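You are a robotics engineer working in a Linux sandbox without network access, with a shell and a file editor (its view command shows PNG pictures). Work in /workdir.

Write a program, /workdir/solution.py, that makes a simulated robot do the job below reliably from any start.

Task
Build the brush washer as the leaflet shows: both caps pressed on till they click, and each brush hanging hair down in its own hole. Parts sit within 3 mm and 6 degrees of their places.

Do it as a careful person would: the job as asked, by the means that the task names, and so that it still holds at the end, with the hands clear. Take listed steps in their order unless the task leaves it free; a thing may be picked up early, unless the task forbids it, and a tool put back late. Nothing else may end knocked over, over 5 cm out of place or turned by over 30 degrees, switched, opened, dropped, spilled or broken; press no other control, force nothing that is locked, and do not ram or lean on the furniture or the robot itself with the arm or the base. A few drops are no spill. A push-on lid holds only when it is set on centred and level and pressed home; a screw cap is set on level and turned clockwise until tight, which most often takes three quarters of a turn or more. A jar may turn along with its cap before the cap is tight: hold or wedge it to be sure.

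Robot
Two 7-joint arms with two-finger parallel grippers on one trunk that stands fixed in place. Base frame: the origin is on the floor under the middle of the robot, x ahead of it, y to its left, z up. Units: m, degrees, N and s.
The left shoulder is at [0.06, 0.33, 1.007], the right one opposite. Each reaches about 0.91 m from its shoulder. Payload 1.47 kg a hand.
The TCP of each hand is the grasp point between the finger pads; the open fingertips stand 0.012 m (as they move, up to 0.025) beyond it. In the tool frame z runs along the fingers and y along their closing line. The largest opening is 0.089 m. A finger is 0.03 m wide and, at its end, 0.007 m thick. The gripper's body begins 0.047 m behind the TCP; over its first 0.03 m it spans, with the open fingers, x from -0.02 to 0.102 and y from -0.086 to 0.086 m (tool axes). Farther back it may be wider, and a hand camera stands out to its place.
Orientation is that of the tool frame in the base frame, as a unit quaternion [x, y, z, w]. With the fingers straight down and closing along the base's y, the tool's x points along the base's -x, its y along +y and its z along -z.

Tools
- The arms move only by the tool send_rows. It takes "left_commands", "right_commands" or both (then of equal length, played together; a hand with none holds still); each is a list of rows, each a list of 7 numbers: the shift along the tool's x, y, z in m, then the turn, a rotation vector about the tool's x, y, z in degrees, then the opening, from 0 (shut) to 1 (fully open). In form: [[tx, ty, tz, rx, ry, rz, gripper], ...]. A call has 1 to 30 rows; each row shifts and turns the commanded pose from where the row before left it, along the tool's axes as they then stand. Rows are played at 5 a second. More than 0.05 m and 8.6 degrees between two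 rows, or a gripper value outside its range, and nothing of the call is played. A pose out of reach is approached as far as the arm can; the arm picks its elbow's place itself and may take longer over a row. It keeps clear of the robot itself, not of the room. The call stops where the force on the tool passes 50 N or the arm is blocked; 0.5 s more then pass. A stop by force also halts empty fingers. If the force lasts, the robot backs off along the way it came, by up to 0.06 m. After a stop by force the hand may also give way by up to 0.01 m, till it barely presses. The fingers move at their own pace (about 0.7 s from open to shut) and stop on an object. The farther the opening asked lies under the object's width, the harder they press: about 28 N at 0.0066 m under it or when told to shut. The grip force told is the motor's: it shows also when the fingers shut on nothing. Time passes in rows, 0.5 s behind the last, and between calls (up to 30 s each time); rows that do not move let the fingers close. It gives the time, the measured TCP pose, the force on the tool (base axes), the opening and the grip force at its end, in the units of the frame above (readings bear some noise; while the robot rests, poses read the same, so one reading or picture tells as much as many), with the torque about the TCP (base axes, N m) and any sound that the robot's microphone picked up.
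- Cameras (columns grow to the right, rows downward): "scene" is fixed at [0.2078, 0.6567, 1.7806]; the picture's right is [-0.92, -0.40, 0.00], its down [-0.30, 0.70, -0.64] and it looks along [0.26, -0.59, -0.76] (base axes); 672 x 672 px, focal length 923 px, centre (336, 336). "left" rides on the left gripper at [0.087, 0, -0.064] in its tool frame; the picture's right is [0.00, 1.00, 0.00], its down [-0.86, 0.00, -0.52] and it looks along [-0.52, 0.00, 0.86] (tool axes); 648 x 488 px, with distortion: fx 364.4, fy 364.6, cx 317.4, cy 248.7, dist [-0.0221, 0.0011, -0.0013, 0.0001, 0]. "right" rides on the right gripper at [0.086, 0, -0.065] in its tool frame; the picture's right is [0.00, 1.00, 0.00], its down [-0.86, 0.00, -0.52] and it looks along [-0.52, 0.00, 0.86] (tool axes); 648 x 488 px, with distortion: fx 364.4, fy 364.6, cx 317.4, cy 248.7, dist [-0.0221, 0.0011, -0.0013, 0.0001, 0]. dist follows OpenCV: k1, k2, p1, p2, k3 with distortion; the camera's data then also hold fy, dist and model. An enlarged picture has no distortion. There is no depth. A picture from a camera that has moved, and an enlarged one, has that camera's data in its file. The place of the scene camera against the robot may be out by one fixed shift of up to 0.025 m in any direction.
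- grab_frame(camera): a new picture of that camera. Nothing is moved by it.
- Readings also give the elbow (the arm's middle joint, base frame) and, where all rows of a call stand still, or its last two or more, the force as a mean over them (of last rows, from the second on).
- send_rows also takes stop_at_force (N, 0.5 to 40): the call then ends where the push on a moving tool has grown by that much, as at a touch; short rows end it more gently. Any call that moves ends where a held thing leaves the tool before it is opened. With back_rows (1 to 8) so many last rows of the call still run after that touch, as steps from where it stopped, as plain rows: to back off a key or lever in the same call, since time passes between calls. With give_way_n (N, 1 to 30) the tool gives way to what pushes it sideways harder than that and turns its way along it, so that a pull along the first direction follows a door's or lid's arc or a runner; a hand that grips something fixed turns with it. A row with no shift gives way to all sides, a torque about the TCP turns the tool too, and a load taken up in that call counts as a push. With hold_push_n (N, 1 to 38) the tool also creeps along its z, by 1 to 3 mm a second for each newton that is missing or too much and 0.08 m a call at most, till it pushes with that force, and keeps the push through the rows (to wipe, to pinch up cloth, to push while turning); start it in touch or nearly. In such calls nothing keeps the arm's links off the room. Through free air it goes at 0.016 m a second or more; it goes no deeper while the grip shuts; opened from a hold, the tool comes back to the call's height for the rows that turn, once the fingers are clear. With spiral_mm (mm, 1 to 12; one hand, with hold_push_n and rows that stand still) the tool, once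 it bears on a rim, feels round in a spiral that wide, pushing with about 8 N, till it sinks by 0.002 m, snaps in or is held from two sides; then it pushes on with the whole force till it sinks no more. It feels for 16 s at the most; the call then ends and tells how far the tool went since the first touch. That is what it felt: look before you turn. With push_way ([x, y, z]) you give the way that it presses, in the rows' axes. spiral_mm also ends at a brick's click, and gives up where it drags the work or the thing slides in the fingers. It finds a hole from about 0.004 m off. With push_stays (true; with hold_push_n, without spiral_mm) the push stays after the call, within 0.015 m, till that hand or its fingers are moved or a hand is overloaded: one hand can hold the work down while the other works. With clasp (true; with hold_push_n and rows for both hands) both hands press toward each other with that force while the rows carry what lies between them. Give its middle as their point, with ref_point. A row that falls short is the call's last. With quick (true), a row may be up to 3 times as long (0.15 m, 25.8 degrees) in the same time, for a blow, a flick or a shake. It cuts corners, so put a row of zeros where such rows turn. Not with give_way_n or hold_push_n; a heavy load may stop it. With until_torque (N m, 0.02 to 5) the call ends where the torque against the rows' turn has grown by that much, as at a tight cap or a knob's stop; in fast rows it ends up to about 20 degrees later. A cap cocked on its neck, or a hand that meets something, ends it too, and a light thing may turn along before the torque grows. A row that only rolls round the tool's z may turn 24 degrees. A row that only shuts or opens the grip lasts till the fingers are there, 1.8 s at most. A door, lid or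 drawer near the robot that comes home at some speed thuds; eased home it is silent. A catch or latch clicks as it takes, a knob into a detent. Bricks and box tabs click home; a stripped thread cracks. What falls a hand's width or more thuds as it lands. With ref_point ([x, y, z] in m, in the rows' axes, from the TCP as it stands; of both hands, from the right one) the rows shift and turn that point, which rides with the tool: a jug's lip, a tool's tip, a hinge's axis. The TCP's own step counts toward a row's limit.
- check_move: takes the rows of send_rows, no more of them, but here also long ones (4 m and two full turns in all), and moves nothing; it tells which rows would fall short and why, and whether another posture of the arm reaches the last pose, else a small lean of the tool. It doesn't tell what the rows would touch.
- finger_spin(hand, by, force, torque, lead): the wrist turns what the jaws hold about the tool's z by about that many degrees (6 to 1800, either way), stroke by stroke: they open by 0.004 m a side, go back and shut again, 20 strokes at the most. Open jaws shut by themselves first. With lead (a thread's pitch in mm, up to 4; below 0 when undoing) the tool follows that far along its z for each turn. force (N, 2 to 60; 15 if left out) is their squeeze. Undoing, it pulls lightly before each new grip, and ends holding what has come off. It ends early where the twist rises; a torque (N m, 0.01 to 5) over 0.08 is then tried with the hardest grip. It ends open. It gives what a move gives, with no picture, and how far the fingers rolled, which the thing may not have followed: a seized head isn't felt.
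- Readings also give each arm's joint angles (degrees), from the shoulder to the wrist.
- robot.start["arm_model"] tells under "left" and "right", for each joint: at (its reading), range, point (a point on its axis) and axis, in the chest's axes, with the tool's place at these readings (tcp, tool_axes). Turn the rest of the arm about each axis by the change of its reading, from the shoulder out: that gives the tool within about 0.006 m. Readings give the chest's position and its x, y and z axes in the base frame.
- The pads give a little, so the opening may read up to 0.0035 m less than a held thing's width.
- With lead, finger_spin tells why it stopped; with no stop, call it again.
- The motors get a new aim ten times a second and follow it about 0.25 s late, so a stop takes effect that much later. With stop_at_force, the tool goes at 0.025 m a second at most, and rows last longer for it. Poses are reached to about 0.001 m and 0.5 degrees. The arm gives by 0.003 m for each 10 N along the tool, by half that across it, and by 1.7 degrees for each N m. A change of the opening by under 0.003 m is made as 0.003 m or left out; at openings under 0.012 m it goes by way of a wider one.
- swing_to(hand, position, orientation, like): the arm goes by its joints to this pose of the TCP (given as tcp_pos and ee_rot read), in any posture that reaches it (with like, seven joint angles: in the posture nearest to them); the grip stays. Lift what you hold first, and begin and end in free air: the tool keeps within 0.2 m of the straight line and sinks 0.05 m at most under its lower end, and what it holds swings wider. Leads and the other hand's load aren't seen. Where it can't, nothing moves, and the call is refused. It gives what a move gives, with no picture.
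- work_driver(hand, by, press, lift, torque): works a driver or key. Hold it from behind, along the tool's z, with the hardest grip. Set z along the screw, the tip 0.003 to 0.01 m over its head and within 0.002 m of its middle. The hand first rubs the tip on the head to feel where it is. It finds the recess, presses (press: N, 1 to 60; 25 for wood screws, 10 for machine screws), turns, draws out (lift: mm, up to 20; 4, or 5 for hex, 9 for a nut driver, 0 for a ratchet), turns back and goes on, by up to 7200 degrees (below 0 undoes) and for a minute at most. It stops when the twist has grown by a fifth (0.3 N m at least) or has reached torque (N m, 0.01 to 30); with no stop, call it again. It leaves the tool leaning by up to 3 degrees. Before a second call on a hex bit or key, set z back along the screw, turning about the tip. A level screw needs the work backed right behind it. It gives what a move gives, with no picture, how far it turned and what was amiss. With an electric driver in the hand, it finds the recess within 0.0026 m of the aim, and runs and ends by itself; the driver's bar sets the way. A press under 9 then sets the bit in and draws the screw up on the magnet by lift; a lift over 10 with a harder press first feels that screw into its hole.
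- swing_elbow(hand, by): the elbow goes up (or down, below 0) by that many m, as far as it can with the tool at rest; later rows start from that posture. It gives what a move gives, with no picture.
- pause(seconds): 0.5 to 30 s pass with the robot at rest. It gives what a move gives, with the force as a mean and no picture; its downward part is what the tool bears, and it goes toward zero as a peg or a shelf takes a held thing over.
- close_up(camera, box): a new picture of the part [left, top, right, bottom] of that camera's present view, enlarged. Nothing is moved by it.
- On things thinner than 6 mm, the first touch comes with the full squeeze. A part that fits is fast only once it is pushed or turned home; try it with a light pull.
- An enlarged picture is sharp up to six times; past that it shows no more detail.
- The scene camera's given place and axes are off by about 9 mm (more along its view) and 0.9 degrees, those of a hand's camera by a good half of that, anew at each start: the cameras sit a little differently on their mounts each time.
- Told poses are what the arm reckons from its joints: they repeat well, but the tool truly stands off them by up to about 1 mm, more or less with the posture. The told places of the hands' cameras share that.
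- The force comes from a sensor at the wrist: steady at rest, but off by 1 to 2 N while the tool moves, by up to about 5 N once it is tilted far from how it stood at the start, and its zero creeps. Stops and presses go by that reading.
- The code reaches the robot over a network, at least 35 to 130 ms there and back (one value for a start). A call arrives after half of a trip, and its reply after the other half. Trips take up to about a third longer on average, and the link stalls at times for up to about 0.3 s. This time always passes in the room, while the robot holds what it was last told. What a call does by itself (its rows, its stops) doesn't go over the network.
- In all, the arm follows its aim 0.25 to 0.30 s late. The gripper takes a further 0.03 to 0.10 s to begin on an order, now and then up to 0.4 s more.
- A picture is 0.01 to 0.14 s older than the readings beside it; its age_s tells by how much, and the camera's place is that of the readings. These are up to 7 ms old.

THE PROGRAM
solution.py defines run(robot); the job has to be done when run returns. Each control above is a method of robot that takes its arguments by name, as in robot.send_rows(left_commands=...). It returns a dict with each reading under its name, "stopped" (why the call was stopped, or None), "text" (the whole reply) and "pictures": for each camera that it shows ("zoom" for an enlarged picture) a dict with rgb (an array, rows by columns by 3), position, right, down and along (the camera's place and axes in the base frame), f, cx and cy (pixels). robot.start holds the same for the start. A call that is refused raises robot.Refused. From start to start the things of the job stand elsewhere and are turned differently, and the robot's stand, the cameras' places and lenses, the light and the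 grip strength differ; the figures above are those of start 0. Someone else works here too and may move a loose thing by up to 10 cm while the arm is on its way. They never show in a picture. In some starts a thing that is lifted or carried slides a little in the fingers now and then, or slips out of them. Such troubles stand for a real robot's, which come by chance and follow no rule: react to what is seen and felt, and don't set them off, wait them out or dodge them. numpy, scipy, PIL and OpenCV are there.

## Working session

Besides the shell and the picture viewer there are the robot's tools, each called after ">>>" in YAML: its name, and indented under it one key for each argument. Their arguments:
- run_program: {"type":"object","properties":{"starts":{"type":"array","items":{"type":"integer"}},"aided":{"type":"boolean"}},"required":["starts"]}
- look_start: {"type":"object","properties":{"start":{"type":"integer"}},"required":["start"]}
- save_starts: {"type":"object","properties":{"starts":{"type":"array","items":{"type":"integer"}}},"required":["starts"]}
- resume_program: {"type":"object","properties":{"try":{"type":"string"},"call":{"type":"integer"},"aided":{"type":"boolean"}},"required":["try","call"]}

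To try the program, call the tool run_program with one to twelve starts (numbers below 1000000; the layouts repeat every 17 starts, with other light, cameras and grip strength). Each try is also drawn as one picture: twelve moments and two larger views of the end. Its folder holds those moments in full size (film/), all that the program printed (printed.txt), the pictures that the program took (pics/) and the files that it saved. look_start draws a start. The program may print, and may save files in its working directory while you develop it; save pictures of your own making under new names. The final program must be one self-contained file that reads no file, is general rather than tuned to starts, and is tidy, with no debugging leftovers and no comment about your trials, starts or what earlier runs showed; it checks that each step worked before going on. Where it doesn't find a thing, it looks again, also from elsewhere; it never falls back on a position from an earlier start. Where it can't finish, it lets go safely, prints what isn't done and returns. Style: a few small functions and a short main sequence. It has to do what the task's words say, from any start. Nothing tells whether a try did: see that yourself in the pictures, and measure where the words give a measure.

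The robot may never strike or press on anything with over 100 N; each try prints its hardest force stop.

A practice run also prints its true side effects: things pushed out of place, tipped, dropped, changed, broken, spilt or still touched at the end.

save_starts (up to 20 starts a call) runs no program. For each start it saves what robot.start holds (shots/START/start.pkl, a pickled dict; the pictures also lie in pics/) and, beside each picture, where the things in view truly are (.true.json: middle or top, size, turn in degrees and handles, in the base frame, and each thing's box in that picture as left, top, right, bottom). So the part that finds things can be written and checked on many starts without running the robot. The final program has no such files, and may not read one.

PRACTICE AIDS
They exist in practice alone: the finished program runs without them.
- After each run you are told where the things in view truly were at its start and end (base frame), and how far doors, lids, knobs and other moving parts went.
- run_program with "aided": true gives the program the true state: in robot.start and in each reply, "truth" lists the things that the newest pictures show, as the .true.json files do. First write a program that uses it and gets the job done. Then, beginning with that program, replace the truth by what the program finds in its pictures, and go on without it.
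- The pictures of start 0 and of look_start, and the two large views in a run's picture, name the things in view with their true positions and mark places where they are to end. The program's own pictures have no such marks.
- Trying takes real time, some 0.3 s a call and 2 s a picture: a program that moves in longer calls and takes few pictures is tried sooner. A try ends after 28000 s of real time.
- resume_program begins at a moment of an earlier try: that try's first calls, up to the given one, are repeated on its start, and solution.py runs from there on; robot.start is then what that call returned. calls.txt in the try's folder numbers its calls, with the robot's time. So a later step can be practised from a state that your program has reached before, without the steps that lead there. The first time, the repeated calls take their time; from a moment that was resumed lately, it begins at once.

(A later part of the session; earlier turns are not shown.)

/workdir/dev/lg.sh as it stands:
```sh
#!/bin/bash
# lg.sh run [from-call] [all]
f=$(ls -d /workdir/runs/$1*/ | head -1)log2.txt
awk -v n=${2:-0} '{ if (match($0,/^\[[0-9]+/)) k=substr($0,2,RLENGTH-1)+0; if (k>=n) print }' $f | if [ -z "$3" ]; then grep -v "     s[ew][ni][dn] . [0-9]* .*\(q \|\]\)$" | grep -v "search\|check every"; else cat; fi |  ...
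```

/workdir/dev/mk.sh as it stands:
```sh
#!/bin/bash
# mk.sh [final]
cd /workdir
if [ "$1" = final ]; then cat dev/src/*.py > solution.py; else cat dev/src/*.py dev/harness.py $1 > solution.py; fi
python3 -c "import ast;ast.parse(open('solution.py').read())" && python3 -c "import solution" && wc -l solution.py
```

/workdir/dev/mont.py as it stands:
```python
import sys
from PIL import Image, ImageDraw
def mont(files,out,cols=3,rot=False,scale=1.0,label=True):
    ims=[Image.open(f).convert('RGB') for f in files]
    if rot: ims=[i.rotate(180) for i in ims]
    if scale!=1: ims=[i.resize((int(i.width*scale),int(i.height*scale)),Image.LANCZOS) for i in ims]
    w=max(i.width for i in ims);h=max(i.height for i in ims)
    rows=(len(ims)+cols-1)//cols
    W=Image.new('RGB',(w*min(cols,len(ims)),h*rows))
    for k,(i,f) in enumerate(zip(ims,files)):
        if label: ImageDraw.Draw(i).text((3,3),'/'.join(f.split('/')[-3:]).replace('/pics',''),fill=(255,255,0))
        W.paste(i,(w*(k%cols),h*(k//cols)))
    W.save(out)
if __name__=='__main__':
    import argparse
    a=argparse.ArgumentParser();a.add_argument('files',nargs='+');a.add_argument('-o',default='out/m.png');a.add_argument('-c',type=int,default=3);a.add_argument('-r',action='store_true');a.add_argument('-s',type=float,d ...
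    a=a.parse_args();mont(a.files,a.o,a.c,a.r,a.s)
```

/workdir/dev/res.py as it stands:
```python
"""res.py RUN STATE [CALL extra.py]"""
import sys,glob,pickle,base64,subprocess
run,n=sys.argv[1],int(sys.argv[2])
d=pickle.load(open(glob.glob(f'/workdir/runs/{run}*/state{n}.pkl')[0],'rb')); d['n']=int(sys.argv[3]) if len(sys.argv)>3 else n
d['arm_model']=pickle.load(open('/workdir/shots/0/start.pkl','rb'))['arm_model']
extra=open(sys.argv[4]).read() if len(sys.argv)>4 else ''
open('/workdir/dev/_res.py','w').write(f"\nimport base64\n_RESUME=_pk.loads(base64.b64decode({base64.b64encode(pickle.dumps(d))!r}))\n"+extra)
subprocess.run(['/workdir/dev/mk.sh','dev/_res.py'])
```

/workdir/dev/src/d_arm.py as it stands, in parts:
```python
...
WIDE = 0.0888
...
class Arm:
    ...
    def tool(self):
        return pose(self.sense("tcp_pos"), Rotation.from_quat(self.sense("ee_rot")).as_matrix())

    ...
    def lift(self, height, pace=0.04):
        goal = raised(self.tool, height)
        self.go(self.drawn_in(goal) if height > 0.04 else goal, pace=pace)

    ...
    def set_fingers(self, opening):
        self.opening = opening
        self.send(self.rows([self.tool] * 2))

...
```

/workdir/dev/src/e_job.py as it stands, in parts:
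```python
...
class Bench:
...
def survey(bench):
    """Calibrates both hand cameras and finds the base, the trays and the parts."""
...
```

```bash
cd /workdir && cat dev/src/c_see.py dev/src/d_arm.py
```

```text
# ---------------------------------------------------------------- seeing

COMPASS = np.radians(np.arange(0, 180, 15))


class Lens:
    """Where a camera is, and how it maps points to a picture's pixels."""

    def __init__(self, picture, camera):
        self.camera, self.focal = camera, picture["f"]
        self.centre, self.size = np.array([picture["cx"], picture["cy"]]), np.array(picture["rgb"].shape[1::-1])

    @property
    def eye(self):
        return self.camera[:3, 3]

    def depth(self, points):
        return (points - self.eye) @ self.camera[:3, 2]

    def pixels(self, points):
        local = (points - self.eye) @ self.camera[:3, :3]
        return local[..., :2] / np.maximum(local[..., 2:], 0.01) * self.focal + self.centre

    def shows(self, points, border=4):
        pixels = self.pixels(points)
        return ((pixels > border) & (pixels < self.size - border)).all(-1)


class View(Lens):
    """An undistorted picture, prepared for finding edges and colours."""

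    def __init__(self, picture, camera):
        super().__init__(picture, camera)
        self.shade = np.log(cv2.GaussianBlur(picture["rgb"].astype(np.float32), (0, 0), 0.8) + 10)
        self.faint = 3 * np.median(length(np.diff(self.shade, axis=1), axis=2)) + 0.01
        down, right = np.gradient(self.shade, axis=(0, 1))
        grain = ((right + 1j * down) ** 2).sum(2)
        grain /= abs(grain) + self.faint ** 2
        self.grain = cv2.GaussianBlur(np.dstack([grain.real, grain.imag]), (0, 0), 1.2)

    def read(self, layer, points, shifts=np.zeros((1, 3))):
        """A layer's values at the points (columns) under each shift (rows); zero outside the picture."""
        if not len(shifts) or not len(points):
            return np.zeros((len(shifts), len(points), *layer.shape[2:]))
        if len(shifts) > 30000:
            return np.vstack([self.read(layer, points, half) for half in np.array_split(shifts, 2)])
        x, y, z = (np.float32((points - self.eye) @ axis) + np.float32(shifts @ axis)[:, None]
                   for axis in self.camera[:3, :3].T)
        scale = float(self.focal) / np.maximum(z, 0.01)
        return cv2.remap(layer, x * scale + float(self.centre[0]), y * scale + float(self.centre[1]), cv2.INTER_LINEAR)

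    def likeness(self, colour, gloss):
        """How well each pixel matches the colour, which may be brighter or darker by about e to the gloss."""
        shade = np.log(np.float32(colour) + 10)
        light = (self.shade - shade).mean(2)
        tint = length(self.shade - shade - light[..., None], axis=2)
        return np.exp(-(light / gloss) ** 4 - (tint / (0.2 + 0.3 * shade.std())) ** 4)

    def sample(self, pixels):
        grid = pixels.astype(np.float32).reshape(len(pixels), -1, 2)
        found = cv2.remap(self.shade, grid, None, cv2.INTER_LINEAR, borderMode=cv2.BORDER_REPLICATE)
        return found.reshape(*pixels.shape[:-1], 3)


def in_sight(points, lens, bodies):
    """Which points are in the picture and hidden by none of the bodies."""
    seen, ways, far = lens.shows(points), unit(lens.eye - points), length(lens.eye - points, axis=1)
    for body in bodies:
        rays, gone = np.flatnonzero(seen), np.full(len(points), 0.6 * MM)
        for least in np.geomspace(0.2 * MM, 0.01, 40):
            free = body.distance(points[rays] + ways[rays] * gone[rays, None])
            seen[rays] = free > -0.12 * MM
            gone[rays] += np.maximum(free, least)
            rays = rays[seen[rays] & (gone[rays] < far[rays])]
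            if not len(rays):
                break
    return seen


def outline(body, view, others, spacing=7):
    """The body's edge points and tangents that the view shows, so many pixels apart, in its own frame."""
    step = spacing * length(body.points - view.eye, axis=1).min() / view.focal
    points, tangents = body.shape.edges(put(inverse(body.pose), view.eye), step)
    keep = in_sight(put(body.pose, points), view, [body, *others])
    return points[keep], tangents[keep]


def match(view, points, tangents, reach):
    """For each edge point: its normal across the line of sight, the gap (m) to the picture's edge, a weight."""
    pixels = view.pixels(points)
    along = unit(view.pixels(points + tangents * 1e-4) - pixels)
    across = along[:, ::-1] * (1, -1)
    steps = np.arange(-np.ceil(reach) - 2, np.ceil(reach) + 3)
    grid = (pixels[:, None, None] + across[:, None, None] * steps[:, None, None]
            + along[:, None, None] * np.arange(-2, 3)[:, None])
    profile = view.sample(grid).mean(2)
    slope = length(profile[:, 2:] - profile[:, :-2], axis=2) / 2
    before, here, after, steps = slope[:, :-2], slope[:, 1:-1], slope[:, 2:], steps[2:-2]
    strength = np.where((here >= before) & (here > after), here ** 2 / (here ** 2 + view.faint ** 2), 0)
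    offsets = steps + 0.5 * (after - before) / np.maximum(2 * here - before - after, 1e-6)
    merit = strength * np.exp(-2 * np.minimum(offsets / reach, 3) ** 2)
    best = np.arange(len(points)), merit.argmax(1)
    normals = unit(np.cross(tangents, points - view.eye))
    pixels_per_metre = ((view.pixels(points + normals * 1e-4) - pixels) * across).sum(1) / 1e-4
    return normals, np.clip(offsets[best], -reach - 1, reach + 1) / pixels_per_metre, merit[best]


def fit(body, view, others, slack, pivot=None, reaches=(5, 4, 3, 3, 2, 2)):
    """Shifts and turns the body (slack: mm and degrees along the base's axes) onto the picture's edges.

    Returns the share of its edges that the picture then shows, in the direction where that is least."""
    slack = np.r_[np.array(slack[:3]) * MM, np.radians(slack[3:])] + 1e-7
    anchor = np.zeros(3) if pivot is None else put(inverse(body.pose), pivot)
    own_points, own_tangents = outline(body, view, others)
    if len(own_points) < 12:
        return 0
    total = np.zeros(6)
    for reach in reaches:
        points, pivot = put(body.pose, own_points), put(body.pose, anchor)
        normals, gaps, weights = match(view, points, own_tangents @ body.pose[:3, :3].T, reach)
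        rows = np.hstack([normals, np.cross(points - pivot, normals)])
        noise = np.hypot(0.5 * view.depth(points) / view.focal, 0.1 * MM)
        weighted = rows.T * weights / noise ** 2 * 30 / len(points)
        step = np.linalg.solve(weighted @ rows + np.diag(slack ** -2), weighted @ gaps - total / slack ** 2)
        body.pose, total = moved(body.pose, step[:3], np.degrees(step[3:]), pivot), total + step
    shares = (normals @ view.camera[:3, :2] @ [np.cos(COMPASS), np.sin(COMPASS)]) ** 4 + 1e-6
    return (weights @ shares / shares.sum(0)).min()


def grid(view, point, reach, pitch, axes=np.eye(3)):
    """Shifts in the plane of the first two axes, so many pixels apart."""
    step = pitch * view.depth(point) / view.focal
    steps = np.arange(-(reach // step), reach // step + 1) * step
    return np.stack(np.meshgrid(steps, steps), -1).reshape(-1, 2) @ axes[:, :2].T


def scan(thing, view, others, frames, shifts, paint=None):
    """Scores the thing in each frame (rows) under each shift (columns)."""
    points, tangents = (values[::len(values) // 120 + 1] for values in outline(thing, view, others))
    scores = np.zeros((len(frames), len(shifts)))
    for score, frame in zip(scores, frames):
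        score[:] = 1 if paint is None else view.read(paint, replace(thing, pose=frame).spots, shifts).mean(1)
        score[score < 0.6] = 0
        u, v = unit(view.pixels(put(frame, points + tangents * 1e-4)) - view.pixels(put(frame, points))).T
        grain = view.read(view.grain, put(frame, points), shifts[score > 0])
        score[score > 0] *= np.tensordot(grain, np.float32([v * v - u * u, -2 * u * v]).T) / max(len(u), 1)
    return scores


def peak(scores):
    return np.unravel_index(scores.argmax(), scores.shape)


@dataclass
class Play:
    """How a thing may differ from its guessed pose: what is tried, and the slack of the fit."""
    slack: tuple
    turns: tuple
    lifts: tuple = (0,)


YAWS = [(0, 0, angle) for angle in (0, -1.5, 1.5, -3, 3)]
RESTING = Play((5, 5, 0, 0, 0, 5), YAWS)
STANDING = Play((5, 5, 0, 2, 2, 0), list(product((0, -2, 2), (0, -2, 2), (0,))))
LEANING = Play((0.4, 0.4, 0.3, 2, 2, 0), YAWS[:1])
FREE = Play((8, 8, 8, 1.5, 1.5, 3), YAWS, range(-24, 25, 4))
HELD = Play((4, 0.7, 3, 0.5, 5, 0.5), [(0, angle, 0) for angle in (0, -2, 2, -4, 4, -7, 7)], (0, -3, 3, -6, 6))


def snap(thing, view, others, reach, play):
    """Moves a thing to where it fits the picture best. Returns it at that pose, and how well it fits."""
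    pivot, plane = (10 * MM * UP, view.camera[:3, :3]) if play is HELD else (thing.spots[0], np.eye(3))
    shifts = grid(view, thing.spots[0], reach, 2.5, plane)
    frames = [moved(thing.pose, 0, turned, pivot) for turned in play.turns]
    row, best = peak(scan(thing, view, others, frames, shifts) * (1 - 0.1 * length(shifts, axis=1) / reach))
    frame, pivot = moved(frames[row], shifts[best]), pivot + shifts[best]
    if play is LEANING:
        frame, pivot = moved(thing.pose, 0, np.degrees(np.cross(UP, shifts[best]) / 0.15)), thing.pose[:3, 3]
    thing = replace(thing, pose=frame)
    return thing, fit(thing, view, others, play.slack, pivot)


def locate(thing, view, others, reach=12 * MM, play=None):
    """Finds a thing near its pose. Returns it at the new pose, and how well it fits."""
    if play is None:
        play = RESTING if thing.shape is not POST or thing.pose[2, 2] < 0.9 else LEANING if thing.built else STANDING
    guesses = [replace(thing, pose=raised(thing.pose, lift * MM)) for lift in play.lifts]
    trials = [snap(guess, view, others, reach, play) for guess in guesses]
    best = np.argmax([score * (1 - 0.01 * abs(lift)) for (_, score), lift in zip(trials, play.lifts)])
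    return max(snap(trials[best][0], view, others, 5 * MM, play), trials[best], key=lambda trial: trial[1])


def fit_all(thing, views, slack):
    """Fits a thing to views from several sides, each with what hides it. Returns it at that pose, and the score."""
    thing = replace(thing)
    scores = [fit(thing, view, others, slack, thing.middle) for view, others in views * 3]
    return thing, np.mean(scores[-len(views):])


def triangulate(thing, views):
    """The same for a thing that may lie askew on top of others."""
    across = unit(thing.pose[:3, 1] * (1, 1, 0))
    turns = np.array(list(product(range(-16, 17, 8), range(-24, 25, 3), (-2.5, 0, 2.5))))
    frames = [moved(thing.pose, 0, turned, thing.middle) for turned in turns @ [np.cross(across, UP), across, UP]]
    shifts = np.array(list(product(range(-14, 15, 2), range(-14, 15, 2), range(-12, 37, 3)))) * MM
    scores = sum(scan(thing, view, others, frames, shifts) for view, others in views)
    row, best = peak(scores * (1 - 0.004 * length(turns, axis=1))[:, None])
    return fit_all(replace(thing, pose=moved(frames[row], shifts[best])), views, (2, 2, 2, 2, 2, 2))


def search(thing, view, others, middle, floor):
    """Looks for a resting thing round a point of the table. Returns the likely finds, the best first."""
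    finds, paint = [], view.likeness(thing.colour, 1.2 if thing.fallen else 0.6)
    for frame, yaws in thing.rests if thing.fallen else thing.rests[:1]:
        offset = middle - replace(thing, pose=frame).spots[0]
        trial = replace(thing, pose=moved(frame, (*offset[:2], TABLE + 3 * MM)))
        pivot = trial.spots[0]
        shifts = grid(view, pivot, 0.2, 2)
        shifts = shifts[(length(shifts, axis=1) < 0.2) & (view.read(paint, pivot[None], shifts)[:, 0] > 0.5)]
        frames = [moved(trial.pose, 0, (0, 0, yaw), pivot) for yaw in yaws]
        scores = scan(trial, view, [], frames, shifts, paint)
        for _ in range(8 if len(shifts) else 0):
            row, best = peak(scores)
            lift = floor(pivot + shifts[best]) - TABLE - 3 * MM
            guess = replace(thing, pose=moved(frames[row], shifts[best] + lift * UP))
            if in_sight(guess.spots, view, others).mean() > 0.5:
                finds.append(locate(guess, view, others, reach=5 * MM))
            scores[:, length(shifts - shifts[best], axis=1) < 0.015] = 0
    return [find for find, score in sorted(finds, key=lambda find: -find[1]) if score > 0.2][:10]


# ---------------------------------------------------------------- an arm

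WIDE = 0.0888
SQUEEZE = 0.004
REACH = 0.645
ABOVE_ALL = TABLE + 0.27
HOME_JOINTS = [-126.3, 73.8, 137.7, 137.3, -55.3, 77.9, 24.9]


class Mishap(Exception):
    """A step that did not work."""


def camera_pose(picture):
    axes = np.column_stack([picture["right"], picture["down"], picture["along"]])
    return pose(picture["position"], Rotation.from_matrix(axes).as_matrix())


class Arm:
    def __init__(self, robot, side):
        self.robot, self.side, self.reading = robot, side, robot.start
        sign = 1 if side == "left" else -1
        self.shoulder = np.array(robot.start["chest position"]) + (0.06, 0.33 * sign, 0)
        self.home = pose(self.shoulder + (0.36, 0.12 * sign, 0.093), leaning(0, 31))
        self.sample = robot.start["pictures"][side]
        self.mount, self.mount_error = inverse(self.tool) @ camera_pose(self.sample), np.eye(4)
        self.opening, self.load, self.clicked = WIDE, None, False

    def sense(self, name):
        return np.array(self.reading[f"{self.side}_{name}"])

    @property
    def tool(self):
        return pose(self.sense("tcp_pos"), Rotation.from_quat(self.sense("ee_rot")).as_matrix())

    def bodies(self, tool):
        """The hand and what it holds, with the tool at this pose."""
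        if self.load is None:
            return [Body(hand_shape(self.opening), tool)]
        return [Body(hand_shape(self.load.width), tool), replace(self.load, pose=tool @ self.load.pose)]

    def room(self, tool, things):
        """How far the hand and its load are from the things, with the tool at this pose."""
        return gaps([*self.bodies(tool), Body(CAMERA, tool)], things).min()

    def stretch(self, tool):
        """How far the arm has to reach for this pose."""
        wrist = (put(tool, (0, 0, -0.247)) - self.shoulder) @ tool[:3, :3]
        return np.hypot(wrist[2], length(wrist[:2]) - 0.076)

    def strain(self, tool):
        """How awkward this pose is for the arm."""
        easy = leaning(bearing(tool[:3, 3] - self.shoulder), 0)
        twist = np.degrees(np.arccos(np.clip(tool[:3, 1] @ easy[:, 1], -1, 1)))
        return (max(self.stretch(tool) - 0.59, 0) / 0.015) ** 2 + (twist / 40) ** 2 + (tool[2, 1] / 0.04) ** 2

    def drawn_in(self, tool):
        """The pose, moved toward the shoulder till it is well within reach."""
        while self.stretch(tool) > REACH - 0.01:
            tool = moved(tool, 0.004 * unit((self.shoulder - tool[:3, 3]) * (1, 1, 0.3)))
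        return tool

    def rows(self, poses):
        steps = [inverse(a) @ b for a, b in pairwise(poses)]
        return [[*step[:3, 3].tolist(), *angles(step).tolist(), self.opening / WIDE] for step in steps]

    def can_pass(self, *stops):
        reply = self.robot.check_move(**{f"{self.side}_commands": self.rows([self.tool, *stops])})
        return not any("fall short" in key for key in reply)

    def send(self, rows, **options):
        """Plays the rows. Returns whether they ran to their end."""
        for first in range(0, len(rows), 30):
            self.reading = self.robot.send_rows(**{f"{self.side}_commands": rows[first:first + 30]}, **options)
            self.clicked |= "snap" in self.reading["text"] or "click" in self.reading["text"]
            if self.load and self.sense("grip_width") < self.load.width - SQUEEZE:
                lost, self.load = self.load, None
                lost.pose, lost.fallen = self.tool @ lost.pose, True
                raise Mishap(f"the {lost.name} slipped out of the fingers")
            if self.reading["stopped"]:
                return False
        return True

    def go(self, *stops, pace=0.04):
        """Goes through the poses; on a long way down toward the table, slowly and ready to stop at a touch."""
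        poses = [self.tool] + [step for leg in pairwise([self.tool, *stops]) for step in between(*leg, pace)[1:]]
        guard = {"stop_at_force": 12} if stops[-1][2, 3] < min(self.tool[2, 3] - 0.016, ABOVE_ALL) else {}
        if not self.send(self.rows(poses), **guard):
            raise Mishap(f"the {self.side} arm was stopped: {self.reading['stopped']}")

    def lift(self, height, pace=0.04):
        goal = raised(self.tool, height)
        self.go(self.drawn_in(goal) if height > 0.04 else goal, pace=pace)

    def toward(self, tool, point):
        """The present pose, shifted so that a point of the load, or else the TCP, is where that pose has it."""
        point = put(self.load.pose, point) if self.load else np.zeros(3)
        return moved(self.tool, put(tool, point) - put(self.tool, point))

    def sink(self, tool, steps, point=(0, 0, 0)):
        """Comes down to a pose in short steps (mm), each of which takes out the sideways error."""
        for step in steps:
            self.go(self.toward(raised(tool, step * MM), point))

    def feel(self, tool, point=(0, 0, 0), force=4):
        """Goes toward a pose till the hand meets something. Returns whether it got there."""
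        return self.send(self.rows(between(self.tool, self.toward(tool, point), 0.005)), stop_at_force=force)

    def set_fingers(self, opening):
        self.opening = opening
        self.send(self.rows([self.tool] * 2))

    def swing(self, joints):
        model = self.robot.start["arm_model"][self.side]
        tool = pose(model["tcp"], np.transpose(model["tool_axes"]))
        for angle, at, point, axis in reversed(list(zip(joints, model["at"], model["point"], model["axis"]))):
            tool = moved(tool, 0, (angle - at) * unit(np.array(axis)), np.array(point))
        place, axes = tool[:3, 3] + self.robot.start["chest position"], Rotation.from_matrix(tool[:3, :3])
        self.reading = self.robot.swing_to(hand=self.side, position=place.tolist(), like=joints.tolist(),
                                           orientation=axes.as_quat().tolist())

    def unwind(self):
        """Brings the joints to the posture from which every move begins, in stages if need be."""
        for stages in (1, 3):
            if abs(self.sense("joint angles") - HOME_JOINTS).max() > 15:
                with suppress(self.robot.Refused):
                    for joints in np.linspace(self.sense("joint angles"), HOME_JOINTS, stages + 1)[1:]:
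                        self.swing(joints)

    def over(self, point, distance, heading=0, tilt=31):
        """The tool pose from which the camera looks at a point."""
        axes = leaning(bearing(point - self.shoulder) + heading, tilt)
        return self.drawn_in(pose(point - axes @ put(self.mount, distance * UP), axes))

    def lens(self, tool):
        return Lens(self.sample, tool @ self.mount @ self.mount_error)

    def vantage(self, tool, points, things):
        """The free pose nearest to this one from which the camera sees the points past the hand and its load."""
        shifts = np.array(list(product(np.linspace(-0.2, 0, 11), np.linspace(-0.2, 0.2, 21), (0, 0.04))))
        for shift in sorted(shifts, key=lambda shift: length(shift * (2, 1, 1))):
            trial = moved(tool, shift)
            lens = self.lens(trial)
            if (self.stretch(trial) < REACH - 0.01 and lens.shows(points, 60).all()
                    and in_sight(points, lens, self.bodies(trial)).all() and self.room(trial, things) > 0.008):
                return trial
        raise Mishap(f"the {self.side} camera has no clear view")

    def look(self, points=None, margin=0.02):
        """A new picture: the whole view, or enlarged round some points."""
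        self.reading = self.robot.pause(seconds=0.5)
        lens = self.lens(self.tool)
        middle = half = lens.size / 2
        if points is not None:
            pixels = np.clip(lens.pixels(points), 0, lens.size)
            scale = lens.focal / max(lens.depth(points).mean(), 0.03)
            wanted = np.maximum(np.ptp(pixels, axis=0) / 2 + margin * scale, 0.04 * scale)
            half = half * np.clip((wanted / half).max(), 0.2, 1)
            middle = np.clip((pixels.min(0) + pixels.max(0)) / 2, half, lens.size - half)
        box = np.r_[middle - half, middle + half].round().astype(int).tolist()
        picture = self.robot.close_up(camera=self.side, box=box)["pictures"]["zoom"]
        return View(picture, camera_pose(picture) @ self.mount_error)
```

```bash
cd /workdir && cat dev/harness.py; cat dev/rg.sh; W=170 dev/rg.sh 042_start168 572 660 all
```

```text
# ======== dev harness
import time as _t, traceback as _tb, pickle as _pk, os as _os
np.set_printoptions(precision=1, suppress=True, linewidth=220)
_S = dict(n=0, truth=None, t0=_t.time(), clock=0)
_NM = {'base': 'washer base', 'pot': 'rinsing pot', 'sieve': 'pot sieve', 'post': 'washer post', 'cap': 'post cap', 'rail': 'brush rail'}
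def LOG(*a):
    with open('log2.txt', 'a') as f: print(f"[{_S['n']} {_S['clock']:.0f}s]", *a, file=f)
class _Robot:
    def __init__(s, r): s.r = r; s.start = r.start; s.Refused = r.Refused
    def __getattr__(s, name):
        def call(**kw):
            try: r = getattr(s.r, name)(**kw)
            except s.Refused as e: LOG('REFUSED', name, str(e)[:150]); raise
            _S['n'] += 1; _S['clock'] = r.get('clock', _S['clock'])
            if r.get('truth'): _S['truth'] = r['truth']
            extra = [l for l in r['text'].split('\n') if not l.startswith(("left_", "right_", "chest", "clock", "truth")) and 'joints allow' not in l and l.strip()]
            if name in ('send_rows', 'swing_to'):
                h = kw.get('hand') or ('left' if 'left_commands' in kw else 'right')
                LOG('   ', name[:4], h[0], len(kw.get(h + '_commands', [])), np.array(r[h + '_tcp_pos']) * 1e3, 'F', r[h + '_force'], 'w', round(r[h + '_grip_width'] * 1e3, 1), round(r[h + '_finger_force']), 'q', np.round(r[h + '_joint angles']).astype(int).tolist() if len(kw.get(h + '_commands', [0] * 9)) > 6 else '', *[e[:200] for e in extra])
            elif name == 'check_move': LOG('    check', r['text'][:200])
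            return r
        return call
def _err(thing):
    if not _S['truth']: return ''
    h = {'base': 28, 'pot': 56, 'sieve': 74, 'post': 159, 'cap': 16, 'rail': 10, 'tray': 18}.get(thing.name, 174)
    c = put(thing.pose, (0, 0, h * MM / 2)); T = [t for t in _S['truth'] if t['name'].endswith(_NM.get(thing.name, thing.name))]
    if not T: return ''
    t = min(T, key=lambda t: length(t['centre'] - c)); return f"err {(c - t['centre']) * 1e3} tilt {t['tilt']}"
_view0 = View.__init__
def _vinit(s, picture, camera): _view0(s, picture, camera); s.rgb = picture['rgb']; s.picture = picture
View.__init__ = _vinit
_locate0, _search0 = locate, search
def _draw(view, b, others, name):
    im = view.rgb.astype(np.float32); im = (255 * (im / max(np.percentile(im, 98), 1)).clip(0, 1) ** .7).astype(np.uint8)
    P, T = outline(b, view, others)
    if len(P):
        P = put(b.pose, P); n, g, w = match(view, P, T @ b.pose[:3, :3].T, 2)
        for p, k in zip(view.pixels(P), w): cv2.circle(im, tuple((p * 16).astype(int).tolist()), 18, (int(255 * (1 - k)), int(255 * k), 0), -1, cv2.LINE_AA, 4)
    cv2.putText(im, name, (5, 20), 0, .7, (255, 255, 0), 2); cv2.imwrite('v' + name.replace(' ', '_') + '.jpg', im[..., ::-1])
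def _lite(b): return dict(blocks=b.shape.blocks, solids=b.shape.solids, pose=b.pose.copy(), name=getattr(b, 'name', 'hand'))
def locate(thing, view, others, *a, **k):
    found, score = _locate0(thing, view, others, *a, **k); reach = a[0] if a else .012; a = a[1:]
    if not _S.get('quiet'):
        d = (put(found.pose, (0, 0, 0)) - put(thing.pose, (0, 0, 0))) * 1e3
        LOG('  held' if (a and a[0] is HELD) else '  see', thing.name, f'{score:.2f}', 'at', found.pose[:3, 3] * 1e3, 'moved', d, angles(found.pose @ inverse(thing.pose)), _err(replace(found, pose=_S['tool'] @ found.pose) if (a and a[0] is HELD) else found))
        _draw(view, found, others, f"{_S['n']:03d} {thing.name}")
        with open('fits.pkl', 'ab') as f: _pk.dump(dict(n=_S['n'], pic=dict(view.picture, rgb=cv2.imencode('.png', view.rgb)[1]), camera=view.camera, thing=_lite(thing), found=found.pose, score=score, truth=_S['truth'], tool=_S['tool'], others=[_lite(o) for o in others], play='HELD' if a and a[0] is HELD else 'FREE' if a and a[0] is FREE else None, reach=reach, built=getattr(thing, 'built', False)), f)
    return found, score
def search(thing, *a):
    _S['quiet'] = True; t = _t.time(); r = _search0(thing, *a); _S['quiet'] = False
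    LOG('  search', thing.name, f'{_t.time() - t:.1f}s', *[f.pose[:3, 3] * 1e3 for f in r]); return r
_look0 = Arm.look
def _look(s, *a): v = _look0(s, *a); _S['tool'] = s.tool; return v
Arm.look = _look
_plan0 = plan
def plan(bench, part, *a):
    t = _t.time(); r = _plan0(bench, part, *a); arm, grip, take = r[:3]
    A, B = part.pose @ take @ inverse(grip), bench.place(part) @ inverse(grip)
    LOG('PLAN', part.name, arm.side, 'grip', [i for i, g in enumerate(part.grips) if g is grip], *[f'head {bearing(T[:3, 1]) + 90:.0f} roll {T[2, 1]:.2f} ext {arm.stretch(T):.3f} crowd {crowding(bench, part, T):.1f};' for T in (A, B)], f'{_t.time() - t:.1f}s'); return r
_cal0 = calibrate
def calibrate(bench, arm, *a):
    f, ok = _cal0(bench, arm, *a)
    if ok: _S['yaws'] = _S.get('yaws', []) + [bearing(f.pose[:, 0])]; _S['yaw'] = turn(0, 0, np.mean(_S['yaws']))
    LOG('CAL', f'yaw {bearing(f.pose[:, 0]):.2f}', *((arm.mount_error[:3, 3] * 1e3, angles(arm.mount_error).round(2).tolist(), _err(f), 'res', round(abs(_S['ls'].fun).max(), 1)) if ok else ['failed', _S['ls'].fun if 'ls' in _S else ''])); return f, ok
_ls0 = least_squares
def least_squares(*a): _S['ls'] = _ls0(*a); return _S['ls']
def _minit(s, *a): Exception.__init__(s, *a); LOG('MISHAP', *a)
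Mishap.__init__ = _minit
_asm0, _survey0, _RESUME = build, survey, None
def build(bench, part, *a):
    if _RESUME and part.built: return
    _pk.dump(dict(things=[(t.pose, getattr(t, 'seat', None), getattr(t, 'built', None)) for t in (bench.base, *bench.trays, *bench.parts)], arms=[(a.mount, a.mount_error) for a in bench.arms]), open(f"state{_S['n']}.pkl", 'wb'))
    LOG('=====', part.name); return _asm0(bench, part, *a)
def survey(bench):
    if not _RESUME: return _survey0(bench)
    for t, (p, s, b) in zip((bench.base, *bench.trays, *bench.parts), _RESUME['things']): t.pose, t.seat, t.built = p, s, b
    for a, (m, e) in zip(bench.arms, _RESUME['arms']): a.mount, a.mount_error = m, e
_str0, _ins0 = straighten, inspect
def _final(bench, label):
    r = bench.arms[0].robot.grab_frame(camera='scene'); T = r.get('truth'); out = []
    if not T: return
    t = next(t for t in T if t['name'] == 'washer base'); B = bench.base.pose.copy(); B[:2, 3] = t['centre'][:2]; B[:3, :3] = _S.get('yaw', B[:3, :3])
    for p in bench.parts:
        c = put(B @ p.seat, (0, 0, {'pot': 56, 'sieve': 74, 'post': 159, 'cap': 16, 'rail': 10}.get(p.name, 174) * MM / 2)); C = [t for t in T if t['name'].endswith(_NM.get(p.name, p.name))]
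        out.append(p.name[:3] + (f"{min(length(t['centre'] - c) for t in C) * 1e3:.1f}" if C else '?'))
    LOG('FINAL', label, *out)
def straighten(bench):
    _pk.dump(dict(things=[(t.pose, t.seat, t.built) for t in (bench.base, *bench.trays, *bench.parts)], arms=[(a.mount, a.mount_error) for a in bench.arms]), open(f"state{_S['n']}.pkl", 'wb'))
    _final(bench, 'before'); _str0(bench); _final(bench, 'after ')
_lean0 = leans
def leans(bench, arm, rail, caps):
    R = _lean0(bench, arm, rail, caps); T = _S['truth'] or []; b = [t for t in T if t['name'] == 'washer base']; c = [t for t in T if t['name'] == 'post cap']
    LOG('LEAN', arm.side, *[x for r, cap in zip(R, caps) for x in (r[:2] * 1e3, *([(min(c, key=lambda t: length(t['centre'] - cap.pose[:3, 3]))['centre'] - put(pose(b[0]['centre'], _S['yaw']), cap.seat[:3, 3]))[:2] * 1e3] if b and c and 'yaw' in _S else []), '|')]); return R
_van0 = Arm.vantage
def _van(s, tool, *a): r = _van0(s, tool, *a); LOG('VANT', s.load.name, (r - tool)[:3, 3] * 1e3); return r
Arm.vantage = _van
_tri0 = triangulate
def triangulate(thing, views):
    t = _t.time(); f, score = _tri0(thing, views); LOG('TRI', thing.name, f'{score:.2f}', 'at', f.pose[:3, 3] * 1e3, 'axis', f.pose[:3, 2].round(2).tolist(), _err(f), f'{_t.time() - t:.1f}s')
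    for i, (v, o) in enumerate(views): _draw(v, f, o, f"{_S['n']:03d} tri{i}")
    with open('tris.pkl', 'ab') as h: _pk.dump(dict(n=_S['n'], thing=_lite(thing), truth=_S['truth'], views=[dict(pic=dict(v.picture, rgb=cv2.imencode('.png', v.rgb)[1]), camera=v.camera, others=[_lite(x) for x in o]) for v, o in views]), h)
    return f, score
_run0 = run
def run(robot):
    if _RESUME:
        robot.start = dict(robot.pause(seconds=.5), arm_model=_RESUME['arm_model'], pictures={h: robot.grab_frame(camera=h)['pictures'][h] for h in ('left', 'right')}); _S['n'] = _RESUME['n'] + 3
    try: _run0(_Robot(robot))
    except Exception: LOG(_tb.format_exc()); print(_tb.format_exc()[-150:])
    LOG('END real', round(_t.time() - _S['t0']), 'cpu', round(_t.process_time()))
#!/bin/bash
# rg.sh run from to [all]
W=${W:-150} /workdir/dev/lg.sh $1 $2 $4 | awk -v n=$3 '{match($0,/^\[[0-9]+/); if (substr($0,2,RLENGTH-1)+0<=n) print}'
[572 839s] send r 1 [678.9 29.5 952. ] F [0.3, -0.7, -1.9] w 30.0 28 q 
[573 840s] send r 3 [679.1 30.7 943.5] F [0.9, -0.8, -0.4] w 30.0 28 q stopped in row 3 (right hand): 
[574 842s] send r 1 [679. 30.8 943.5] F [1.0, -0.9, -0.6] w 40.0 0 q 
[575 843s] send r 3 [ 678.9 30.1 1019.3] F [1.0, -1.2, -1.1] w 40.0 0 q 
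[576 844s] send r 1 [ 678.2 30.8 1018.4] F [1.1, -0.9, -1.2] w 88.8 0 q 
[578 845s] see base 0.61 at [644.4 6.5 760. ] moved [-1. -0.6 -0. ] [-0. -0. -0.] err [-0.6 -0.5 0. ] tilt 0
[578 845s] see rail 0.68 at [682. 11.6 913. ] moved [1.8 1.3 0. ] [-0. -0. -0.] err [ 1. -0.4 0. ] tilt 1
[579 849s] send r 16 [ 420.5 -449.2 1102.3] F [0.6, 0.4, -0.3] w 88.8 0 q [-134, 66, 139, 138, -48, 71, 19]
[580 850s] send r 1 [ 420. -450.6 1100. ] F [0.7, -0.1, -0.6] w 88.8 0 q 
[580 850s] ===== cap
[581 850s] check every row is in reach
[581 850s] PLAN cap right grip [0] head 31 roll 0.00 ext 0.575 crowd 2.5; head 21 roll 0.00 ext 0.446 crowd 0.4; 4.1s
[582 858s] send r 19 [ 649.6 201.8 1103.7] F [1.6, -1.0, -0.8] w 35.9 0 q [-114, -42, 143, 63, 23, 37, 2]
[583 867s] send r 6 [649. 201.7 892.6] F [1.6, 0.1, -0.8] w 35.9 0 q 
[585 868s] see cap 0.85 at [656.3 205.1 764. ] moved [ 0.2 -0. -0. ] [-0. 0. 6.] err [ 0.3 -0.9 -0. ] tilt 0
[586 872s] send r 2 [651.6 200.6 823.3] F [1.4, -0.6, -0.6] w 35.9 0 q 
[588 873s] see cap 0.70 at [656.2 205.1 764. ] moved [-0.2 -0. -0. ] [-0. 0. 1.6] err [ 0.2 -0.9 -0. ] tilt 0
[589 874s] send r 1 [650.3 201.4 817.2] F [1.1, -0.3, -0.8] w 35.9 0 q 
[590 875s] send r 1 [651.1 200.3 812.2] F [1.5, -0.4, -1.3] w 35.9 0 q 
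[591 876s] send r 4 [650.8 200.5 793.1] F [1.5, -0.4, -0.6] w 35.9 0 q 
[592 877s] send r 1 [650.8 200.5 793.1] F [1.4, -0.4, -0.7] w 20.0 28 q 
[593 878s] send r 2 [650.9 200.8 813.3] F [1.4, -0.5, -1.5] w 20.0 28 q 
[593 878s] VANT cap [ 0. -60. 0.]
[594 882s] send r 14 [ 683.4 -148. 1001.9] F [1.6, -0.6, -0.6] w 20.0 27 q [-132, -14, 150, 116, 42, 10, -39]
[595 883s] send r 1 [ 684.4 -145.7 986.6] F [1.3, -0.2, -0.7] w 20.0 28 q 
[597 884s] see base 0.65 at [645.8 6.5 760. ] moved [ 1.4 -0.1 0. ] [ 0. -0. 0.] err [ 0.8 -0.5 0. ] tilt 0
[597 884s] see post 0.65 at [691.1 -84.3 774.1] moved [-0.4 -0. 0.1] [-0.8 0.1 0. ] err [ 0.3 -0.2 0.6] tilt 1
[599 886s] held cap 0.76 at [-16.3 0.3 26.4] moved [-0.7 0.3 0.8] [-0.1 0.3 -0.1] err [ 0.2 -0.9 -1.4] tilt 0
[599 886s] MISHAP forced cap
[600 889s] send r 10 [ 650. 200.8 1003.1] F [1.4, -0.5, -0.7] w 20.0 28 q [-115, -43, 149, 75, 36, 24, -18]
[601 897s] send r 5 [650.7 200. 834.7] F [1.4, -0.4, -1.0] w 20.0 28 q 
[602 898s] send r 1 [650.2 200.9 828.2] F [1.3, 0.0, -1.0] w 20.0 28 q 
[603 898s] send r 1 [651.2 201.4 824.4] F [1.4, -0.4, -0.8] w 20.0 28 q 
[604 901s] send r 13 [651.1 201.4 793. ] F [1.5, -0.5, -0.7] w 20.0 29 q [-126, -61, 168, 74, 45, 1, -30] stopped in row 9 (right hand): 
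[605 902s] send r 1 [650.5 200.9 792.9] F [1.1, -0.2, -1.3] w 35.9 0 q 
[606 903s] send r 3 [650.9 200.5 867.8] F [1.5, -0.2, -1.1] w 35.9 0 q 
[607 904s] send r 1 [650.9 200.8 867.9] F [1.4, 0.2, -1.4] w 88.8 0 q 
[608 905s] send r 1 [651. 200.6 867.8] F [1.4, 0.2, -1.4] w 88.8 0 q 
[609 907s] send r 4 [ 650.6 199.7 1000.3] F [1.4, -0.5, -1.1] w 88.8 0 q 
[610 908s] send r 1 [ 650.7 199.7 1000.1] F [1.2, -0.5, -1.3] w 88.8 0 q 
[611 912s] send r 21 [ 418.4 -449.2 1099.2] F [0.6, 0.2, -0.8] w 88.8 0 q [-136, 67, 139, 139, -47, 69, 19]
[612 913s] send r 1 [ 420.1 -450.2 1100.2] F [0.8, 0.1, -0.7] w 88.8 0 q 
[613 917s] send l 9 [ 618.1 213.9 1098.6] F [0.8, 1.0, -1.1] w 88.8 0 q [-71, 44, 108, 108, -60, 63, 37]
[614 918s] send l 1 [ 619.1 212.5 1080. ] F [0.8, 0.6, -0.8] w 88.8 0 q 
[616 919s] search cap 0.2s [656.5 206.4 764. ] [491.1 98.2 760. ] [454.1 200.8 760. ]
[618 921s] see cap 0.79 at [656.5 206. 764. ] moved [ 0. -0.4 -0. ] [-0. -0. -4.5] err [-0.5 -0. -0. ] tilt 0
[619 923s] send l 9 [ 418.1 449.1 1098. ] F [1.0, 0.8, -0.5] w 88.8 0 q [-123, 78, 138, 138, -58, 81, 28]
[620 924s] send l 1 [ 420.4 449.9 1099.8] F [1.0, 0.9, -0.7] w 88.8 0 q 
[621 924s] check every row is in reach
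[621 924s] PLAN cap right grip [0] head 28 roll 0.00 ext 0.577 crowd 2.4; head 21 roll 0.00 ext 0.447 crowd 0.4; 6.1s
[622 934s] send r 19 [ 651.8 201.2 1099.2] F [1.3, 0.1, -1.1] w 35.6 0 q [-115, -42, 145, 62, 17, 38, 9]
[623 943s] send r 6 [651.4 202.5 893.2] F [1.8, -0.9, -1.0] w 35.6 0 q 
[625 944s] see cap 0.83 at [656.9 205.9 764. ] moved [ 0.4 -0.1 -0. ] [-0. 0. 1.5] err [-0.1 -0.1 -0. ] tilt 0
[626 949s] send r 3 [650.8 202.9 823. ] F [1.4, -0.7, -0.9] w 35.6 0 q 
[628 950s] see cap 0.68 at [657. 205.4 764. ] moved [ 0.1 -0.4 -0. ] [-0. 0. 1.4] err [ 0. -0.6 -0. ] tilt 0
[629 951s] send r 1 [650.4 202.2 817.1] F [1.0, -0.2, -0.6] w 35.6 0 q 
[630 952s] send r 1 [651.6 201.2 812. ] F [1.4, -0.1, -0.8] w 35.6 0 q 
[631 953s] send r 4 [650.9 202.3 793.5] F [1.3, -0.3, -1.1] w 35.6 0 q 
[632 954s] send r 1 [650.8 202.3 793.4] F [1.3, -0.3, -1.0] w 19.7 28 q 
[633 955s] send r 2 [650.6 202.2 813.6] F [1.6, -0.3, -1.5] w 19.7 28 q 
[633 955s] VANT cap [ 0. -60. 0.]
[634 959s] send r 14 [ 684.6 -144.9 1002.6] F [1.1, -0.7, -1.1] w 19.7 28 q [-132, -14, 150, 115, 42, 10, -38]
[635 961s] send r 1 [ 685.2 -148.5 987.2] F [1.3, -0.3, -0.7] w 19.7 28 q 
[637 962s] see base 0.62 at [645.4 6.5 760. ] moved [-0.4 0. 0. ] [-0. -0. 0.] err [ 0.4 -0.5 0. ] tilt 0
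[637 962s] see post 0.56 at [691. -84.2 774.1] moved [-0.2 -0. 0.1] [-0.4 -0.1 0. ] err [-0.2 -0.7 0.6] tilt 0
[639 964s] held cap 0.69 at [-16.7 0.3 26.2] moved [-0.8 0.3 0.5] [-0.1 0.4 -0.1] err [-0.4 -0.3 -1.1] tilt 0
[640 965s] send r 3 [685.8 -86. 987.1] F [1.5, -0.4, -1.4] w 19.7 28 q 
[641 966s] send r 1 [683.3 -84.3 975.7] F [1.2, -0.4, -1.4] w 19.7 28 q 
[642 967s] send r 1 [685. -85.3 971.2] F [1.2, -0.2, -0.9] w 19.7 28 q 
[643 968s] send r 1 [685. -85.5 968.8] F [1.5, -0.5, -1.0] w 19.7 28 q 
[644 969s] send r 1 [684.4 -85.9 965.4] F [1.2, -0.1, -1.1] w 19.7 28 q 
[645 970s] send r 2 [684.8 -85.7 957.5] F [0.9, -0.6, -1.2] w 19.7 28 q 
[646 970s] send r 1 [684.8 -85.1 958. ] F [1.2, 0.1, -1.2] w 19.7 28 q 
[647 972s] send r 2 [685.6 -85.8 954.2] F [1.1, -0.3, -0.2] w 19.7 28 q stopped in row 2 (right hand): 
[648 973s] send r 1 [685.2 -86.1 953.7] F [0.8, -0.2, -1.3] w 35.6 0 q 
[649 974s] send r 3 [ 684.7 -86.2 1028.9] F [1.5, -0.4, -1.2] w 35.6 0 q 
[650 975s] send r 1 [ 685. -86.3 1028.7] F [1.5, -0.5, -1.4] w 88.8 0 q 
[652 976s] see base 0.72 at [645.6 6.7 760. ] moved [ 0.2 0.2 -0. ] [ 0. -0. -0.] err [ 0.6 -0.3 0. ] tilt 0
[652 976s] see cap 0.66 at [689.3 -81.7 923. ] moved [-2.1 2.3 0. ] [-0. 0. -2.9] err [-0.7 -0.7 -2. ] tilt 3
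[653 980s] send r 14 [ 420.4 -450.6 1100.8] F [0.8, -0.3, -0.9] w 88.8 0 q [-145, 60, 141, 140, -39, 62, 12]
[654 981s] send r 1 [ 420.2 -449.8 1099.9] F [0.4, 0.1, -0.5] w 88.8 0 q 
[655 982s] swin r 0 [ 420.1 -449.5 1099.8] F [0.7, 0.0, -0.2] w 88.8 0 q [-126, 74, 138, 137, -55, 78, 25]
[656 988s] send r 13 [ 684.2 -84.8 1098.9] F [1.0, -0.6, -0.9] w 35.6 0 q [-45, 36, 84, 100, -67, 41, 44]
[657 992s] send r 2 [ 682.7 -85.3 1027.3] F [1.5, -0.1, -0.9] w 35.6 0 q 
[659 993s] see base 0.91 at [645.3 6.5 760. ] moved [-0.3 -0.1 0. ] [ 0. -0. -0.] err [ 0.3 -0.5 0. ] tilt 0
[659 993s] see cap 0.74 at [689.2 -81.9 923. ] moved [-1.9 2.3 0. ] [-0. 0. 3.1] err [-0.8 -0.9 -2. ] tilt 3
[660 994s] send r 1 [ 683. -85.3 1027.6] F [1.2, -0.4, -1.0] w 0.0 22 q 
```

```bash
cd /workdir && D=$(ls -d runs/042_start168*) && ls $D | grep -E '^v(5[6-9]|6[0-9])' | tr '\n' ' ' && python3 dev/mont.py $D/v578_rail.jpg $D/v597_post.jpg $D/v637_post.jpg $D/v652_cap.jpg -c 2 -s 0.8 -o out/a.png; W=170 dev/rg.sh 042_start168 545 578 all
```

```text
v560_base.jpg v560_post.jpg v562_rail.jpg v578_base.jpg v578_rail.jpg v585_cap.jpg v588_cap.jpg v597_base.jpg v597_post.jpg v599_cap.jpg v618_cap.jpg v625_cap.jpg v628_cap.jpg v637_base.jpg v637_post.jpg v639_cap.jpg v652_base.jpg v652_cap.jpg v659_base.jpg v659_cap.jpg v677_cap.jpg v680_cap.jpg v689_base.jpg v689_post.jpg v695_base.jpg v697_base.jpg [545 810s] send r 2 [ 720.3 -257.7 823.6] F [0.8, -1.0, -0.9] w 40.5 0 q 
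[547 811s] see rail 0.77 at [ 720.2 -277.1 764. ] moved [0.1 0.1 0. ] [0. 0. 0.] err [ 0.2 -0.1 0. ] tilt 0
[548 812s] send r 1 [ 720.4 -257.6 818.4] F [0.9, -1.0, -1.0] w 40.5 0 q 
[549 813s] send r 1 [ 720. -258.2 811.9] F [0.6, -0.9, -1.3] w 40.5 0 q 
[550 814s] send r 4 [ 720.5 -259.4 794.2] F [0.9, -0.8, -1.1] w 40.5 0 q 
[551 815s] send r 1 [ 720.1 -258.8 794.5] F [0.7, -0.6, -1.1] w 30.0 28 q 
[552 816s] send r 2 [ 720.2 -258.8 814.8] F [0.5, -0.9, -1.8] w 30.0 28 q 
[552 816s] VANT rail [-40. -20. 0.]
[553 820s] send r 12 [639.6 8.7 988.2] F [0.8, -0.9, -1.5] w 30.0 28 q [-23, 67, 87, 74, -44, 72, -48]
[554 821s] send r 1 [639.5 8.5 989.2] F [0.3, -0.8, -1.3] w 30.0 28 q 
[556 822s] see base 0.67 at [645. 6.7 760. ] moved [-0.1 -0.2 0. ] [0. 0. 0.1] err [-0. -0.3 0. ] tilt 0
[556 822s] see post 0.65 at [671.1 104.5 774.1] moved [-0. -0.3 0.1] [-0.5 0.2 -0. ] err [ 1.3 -0.8 0.6] tilt 0
[556 822s] VANT rail [ -40. -140. 0.]
[557 824s] send r 5 [ 638. -112. 988.2] F [0.6, -1.1, -1.5] w 30.0 28 q 
[558 825s] send r 1 [ 639.3 -111.3 989.1] F [0.5, -0.5, -1.3] w 30.0 28 q 
[560 826s] see base 0.75 at [645.5 7.2 760. ] moved [0.5 0.5 0. ] [-0. -0. 0.2] err [0.5 0.2 0. ] tilt 0
[560 826s] see post 0.57 at [691.4 -83.9 774.1] moved [ 0.2 -0.4 0.1] [-0.6 -1.1 0. ] err [ 0.9 -0.1 0.6] tilt 1
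[562 827s] held rail 0.81 at [-32.2 0.3 15.4] moved [-0.6 0.4 -0.9] [0. 0.4 0. ] err [ 0.4 -0.1 0.8] tilt 0
[563 830s] send r 5 [679.5 31.8 989. ] F [1.0, -0.6, -1.2] w 30.0 28 q 
[564 832s] send r 1 [678.2 32.8 978.2] F [0.7, -0.4, -1.3] w 30.0 28 q 
[565 833s] send r 1 [679.7 32.7 974.4] F [0.6, -0.8, -1.9] w 30.0 28 q 
[566 834s] send r 1 [678.1 32.1 971.8] F [0.7, -1.0, -1.2] w 30.0 28 q 
[567 834s] send r 1 [679.6 32.6 968.4] F [0.5, -0.7, -1.7] w 30.0 28 q 
[568 836s] send r 2 [679. 32.1 961. ] F [0.6, -0.7, -1.6] w 30.0 28 q 
[569 836s] send r 1 [675.7 32.9 961.1] F [0.4, -0.9, -1.3] w 30.0 28 q 
[570 837s] send r 1 [675.8 33. 958.8] F [0.4, -0.6, -1.1] w 30.0 28 q 
[571 838s] send r 2 [676.1 33.1 951.1] F [0.5, -0.6, -1.2] w 30.0 28 q 
[572 839s] send r 1 [678.9 29.5 952. ] F [0.3, -0.7, -1.9] w 30.0 28 q 
[573 840s] send r 3 [679.1 30.7 943.5] F [0.9, -0.8, -0.4] w 30.0 28 q stopped in row 3 (right hand): 
[574 842s] send r 1 [679. 30.8 943.5] F [1.0, -0.9, -0.6] w 40.0 0 q 
[575 843s] send r 3 [ 678.9 30.1 1019.3] F [1.0, -1.2, -1.1] w 40.0 0 q 
[576 844s] send r 1 [ 678.2 30.8 1018.4] F [1.1, -0.9, -1.2] w 88.8 0 q 
[578 845s] see base 0.61 at [644.4 6.5 760. ] moved [-1. -0.6 -0. ] [-0. -0. -0.] err [-0.6 -0.5 0. ] tilt 0
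[578 845s] see rail 0.68 at [682. 11.6 913. ] moved [1.8 1.3 0. ] [-0. -0. -0.] err [ 1. -0.4 0. ] tilt 1
```

View /workdir/out/a.png

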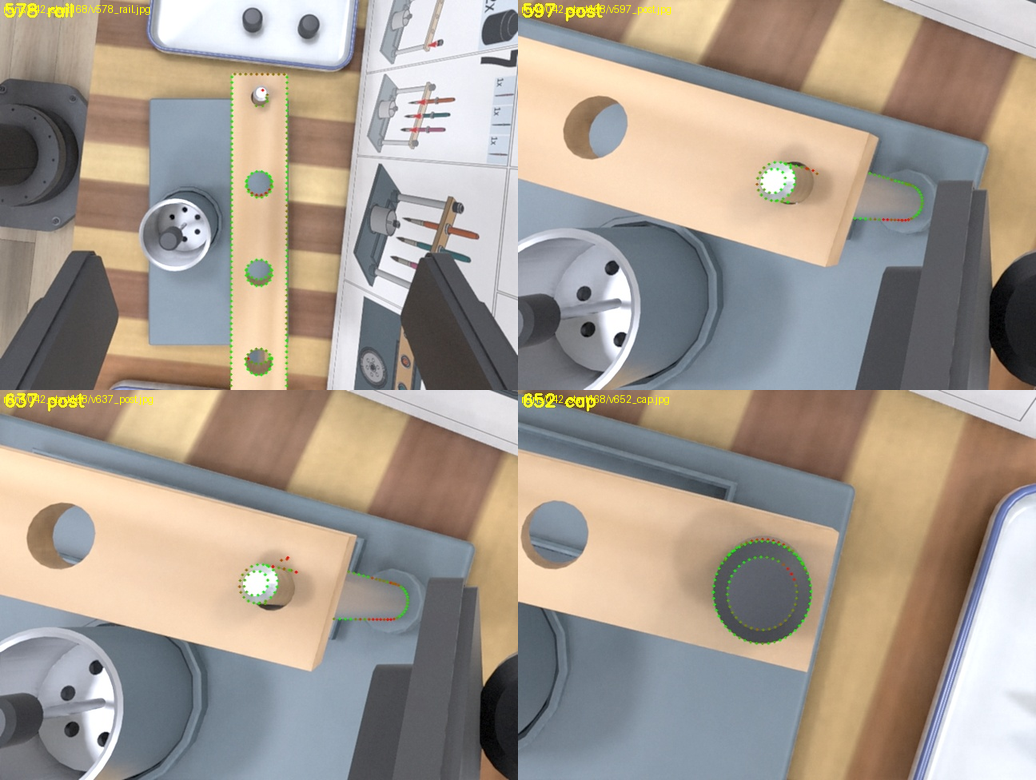

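```bash
cd /workdir && cat > dev/x168.py <<'EOF'
def _show(bench,label):
    T=bench.arms[0].robot.grab_frame(camera='scene')['truth']
    print(label,*[f"{t['name'][-4:]} {(np.array(t['centre'])*1e3).round().astype(int).tolist()} t{t['tilt']};" for t in T if t['name'] in ('brush rail',) and t['centre'][2]>.8])
def _run0(robot):
    bench=Bench(robot); survey(bench); arm=bench.arms[1]
    _show(bench,'before'); arm.set_fingers(WIDE); _show(bench,'wide'); arm.lift(1-arm.tool[2,3]); _show(bench,'lifted')
EOF
python3 dev/res.py 042_start168 580 606 dev/x168.py; grep -n -E '^ *(605|606|607)[^0-9]' runs/042_start168*/calls.txt | cut -c1-200
```

```text
1326 solution.py
605:605 901.8 s send_rows
606:606 903.2 s send_rows
607:607 904.4 s send_rows
```

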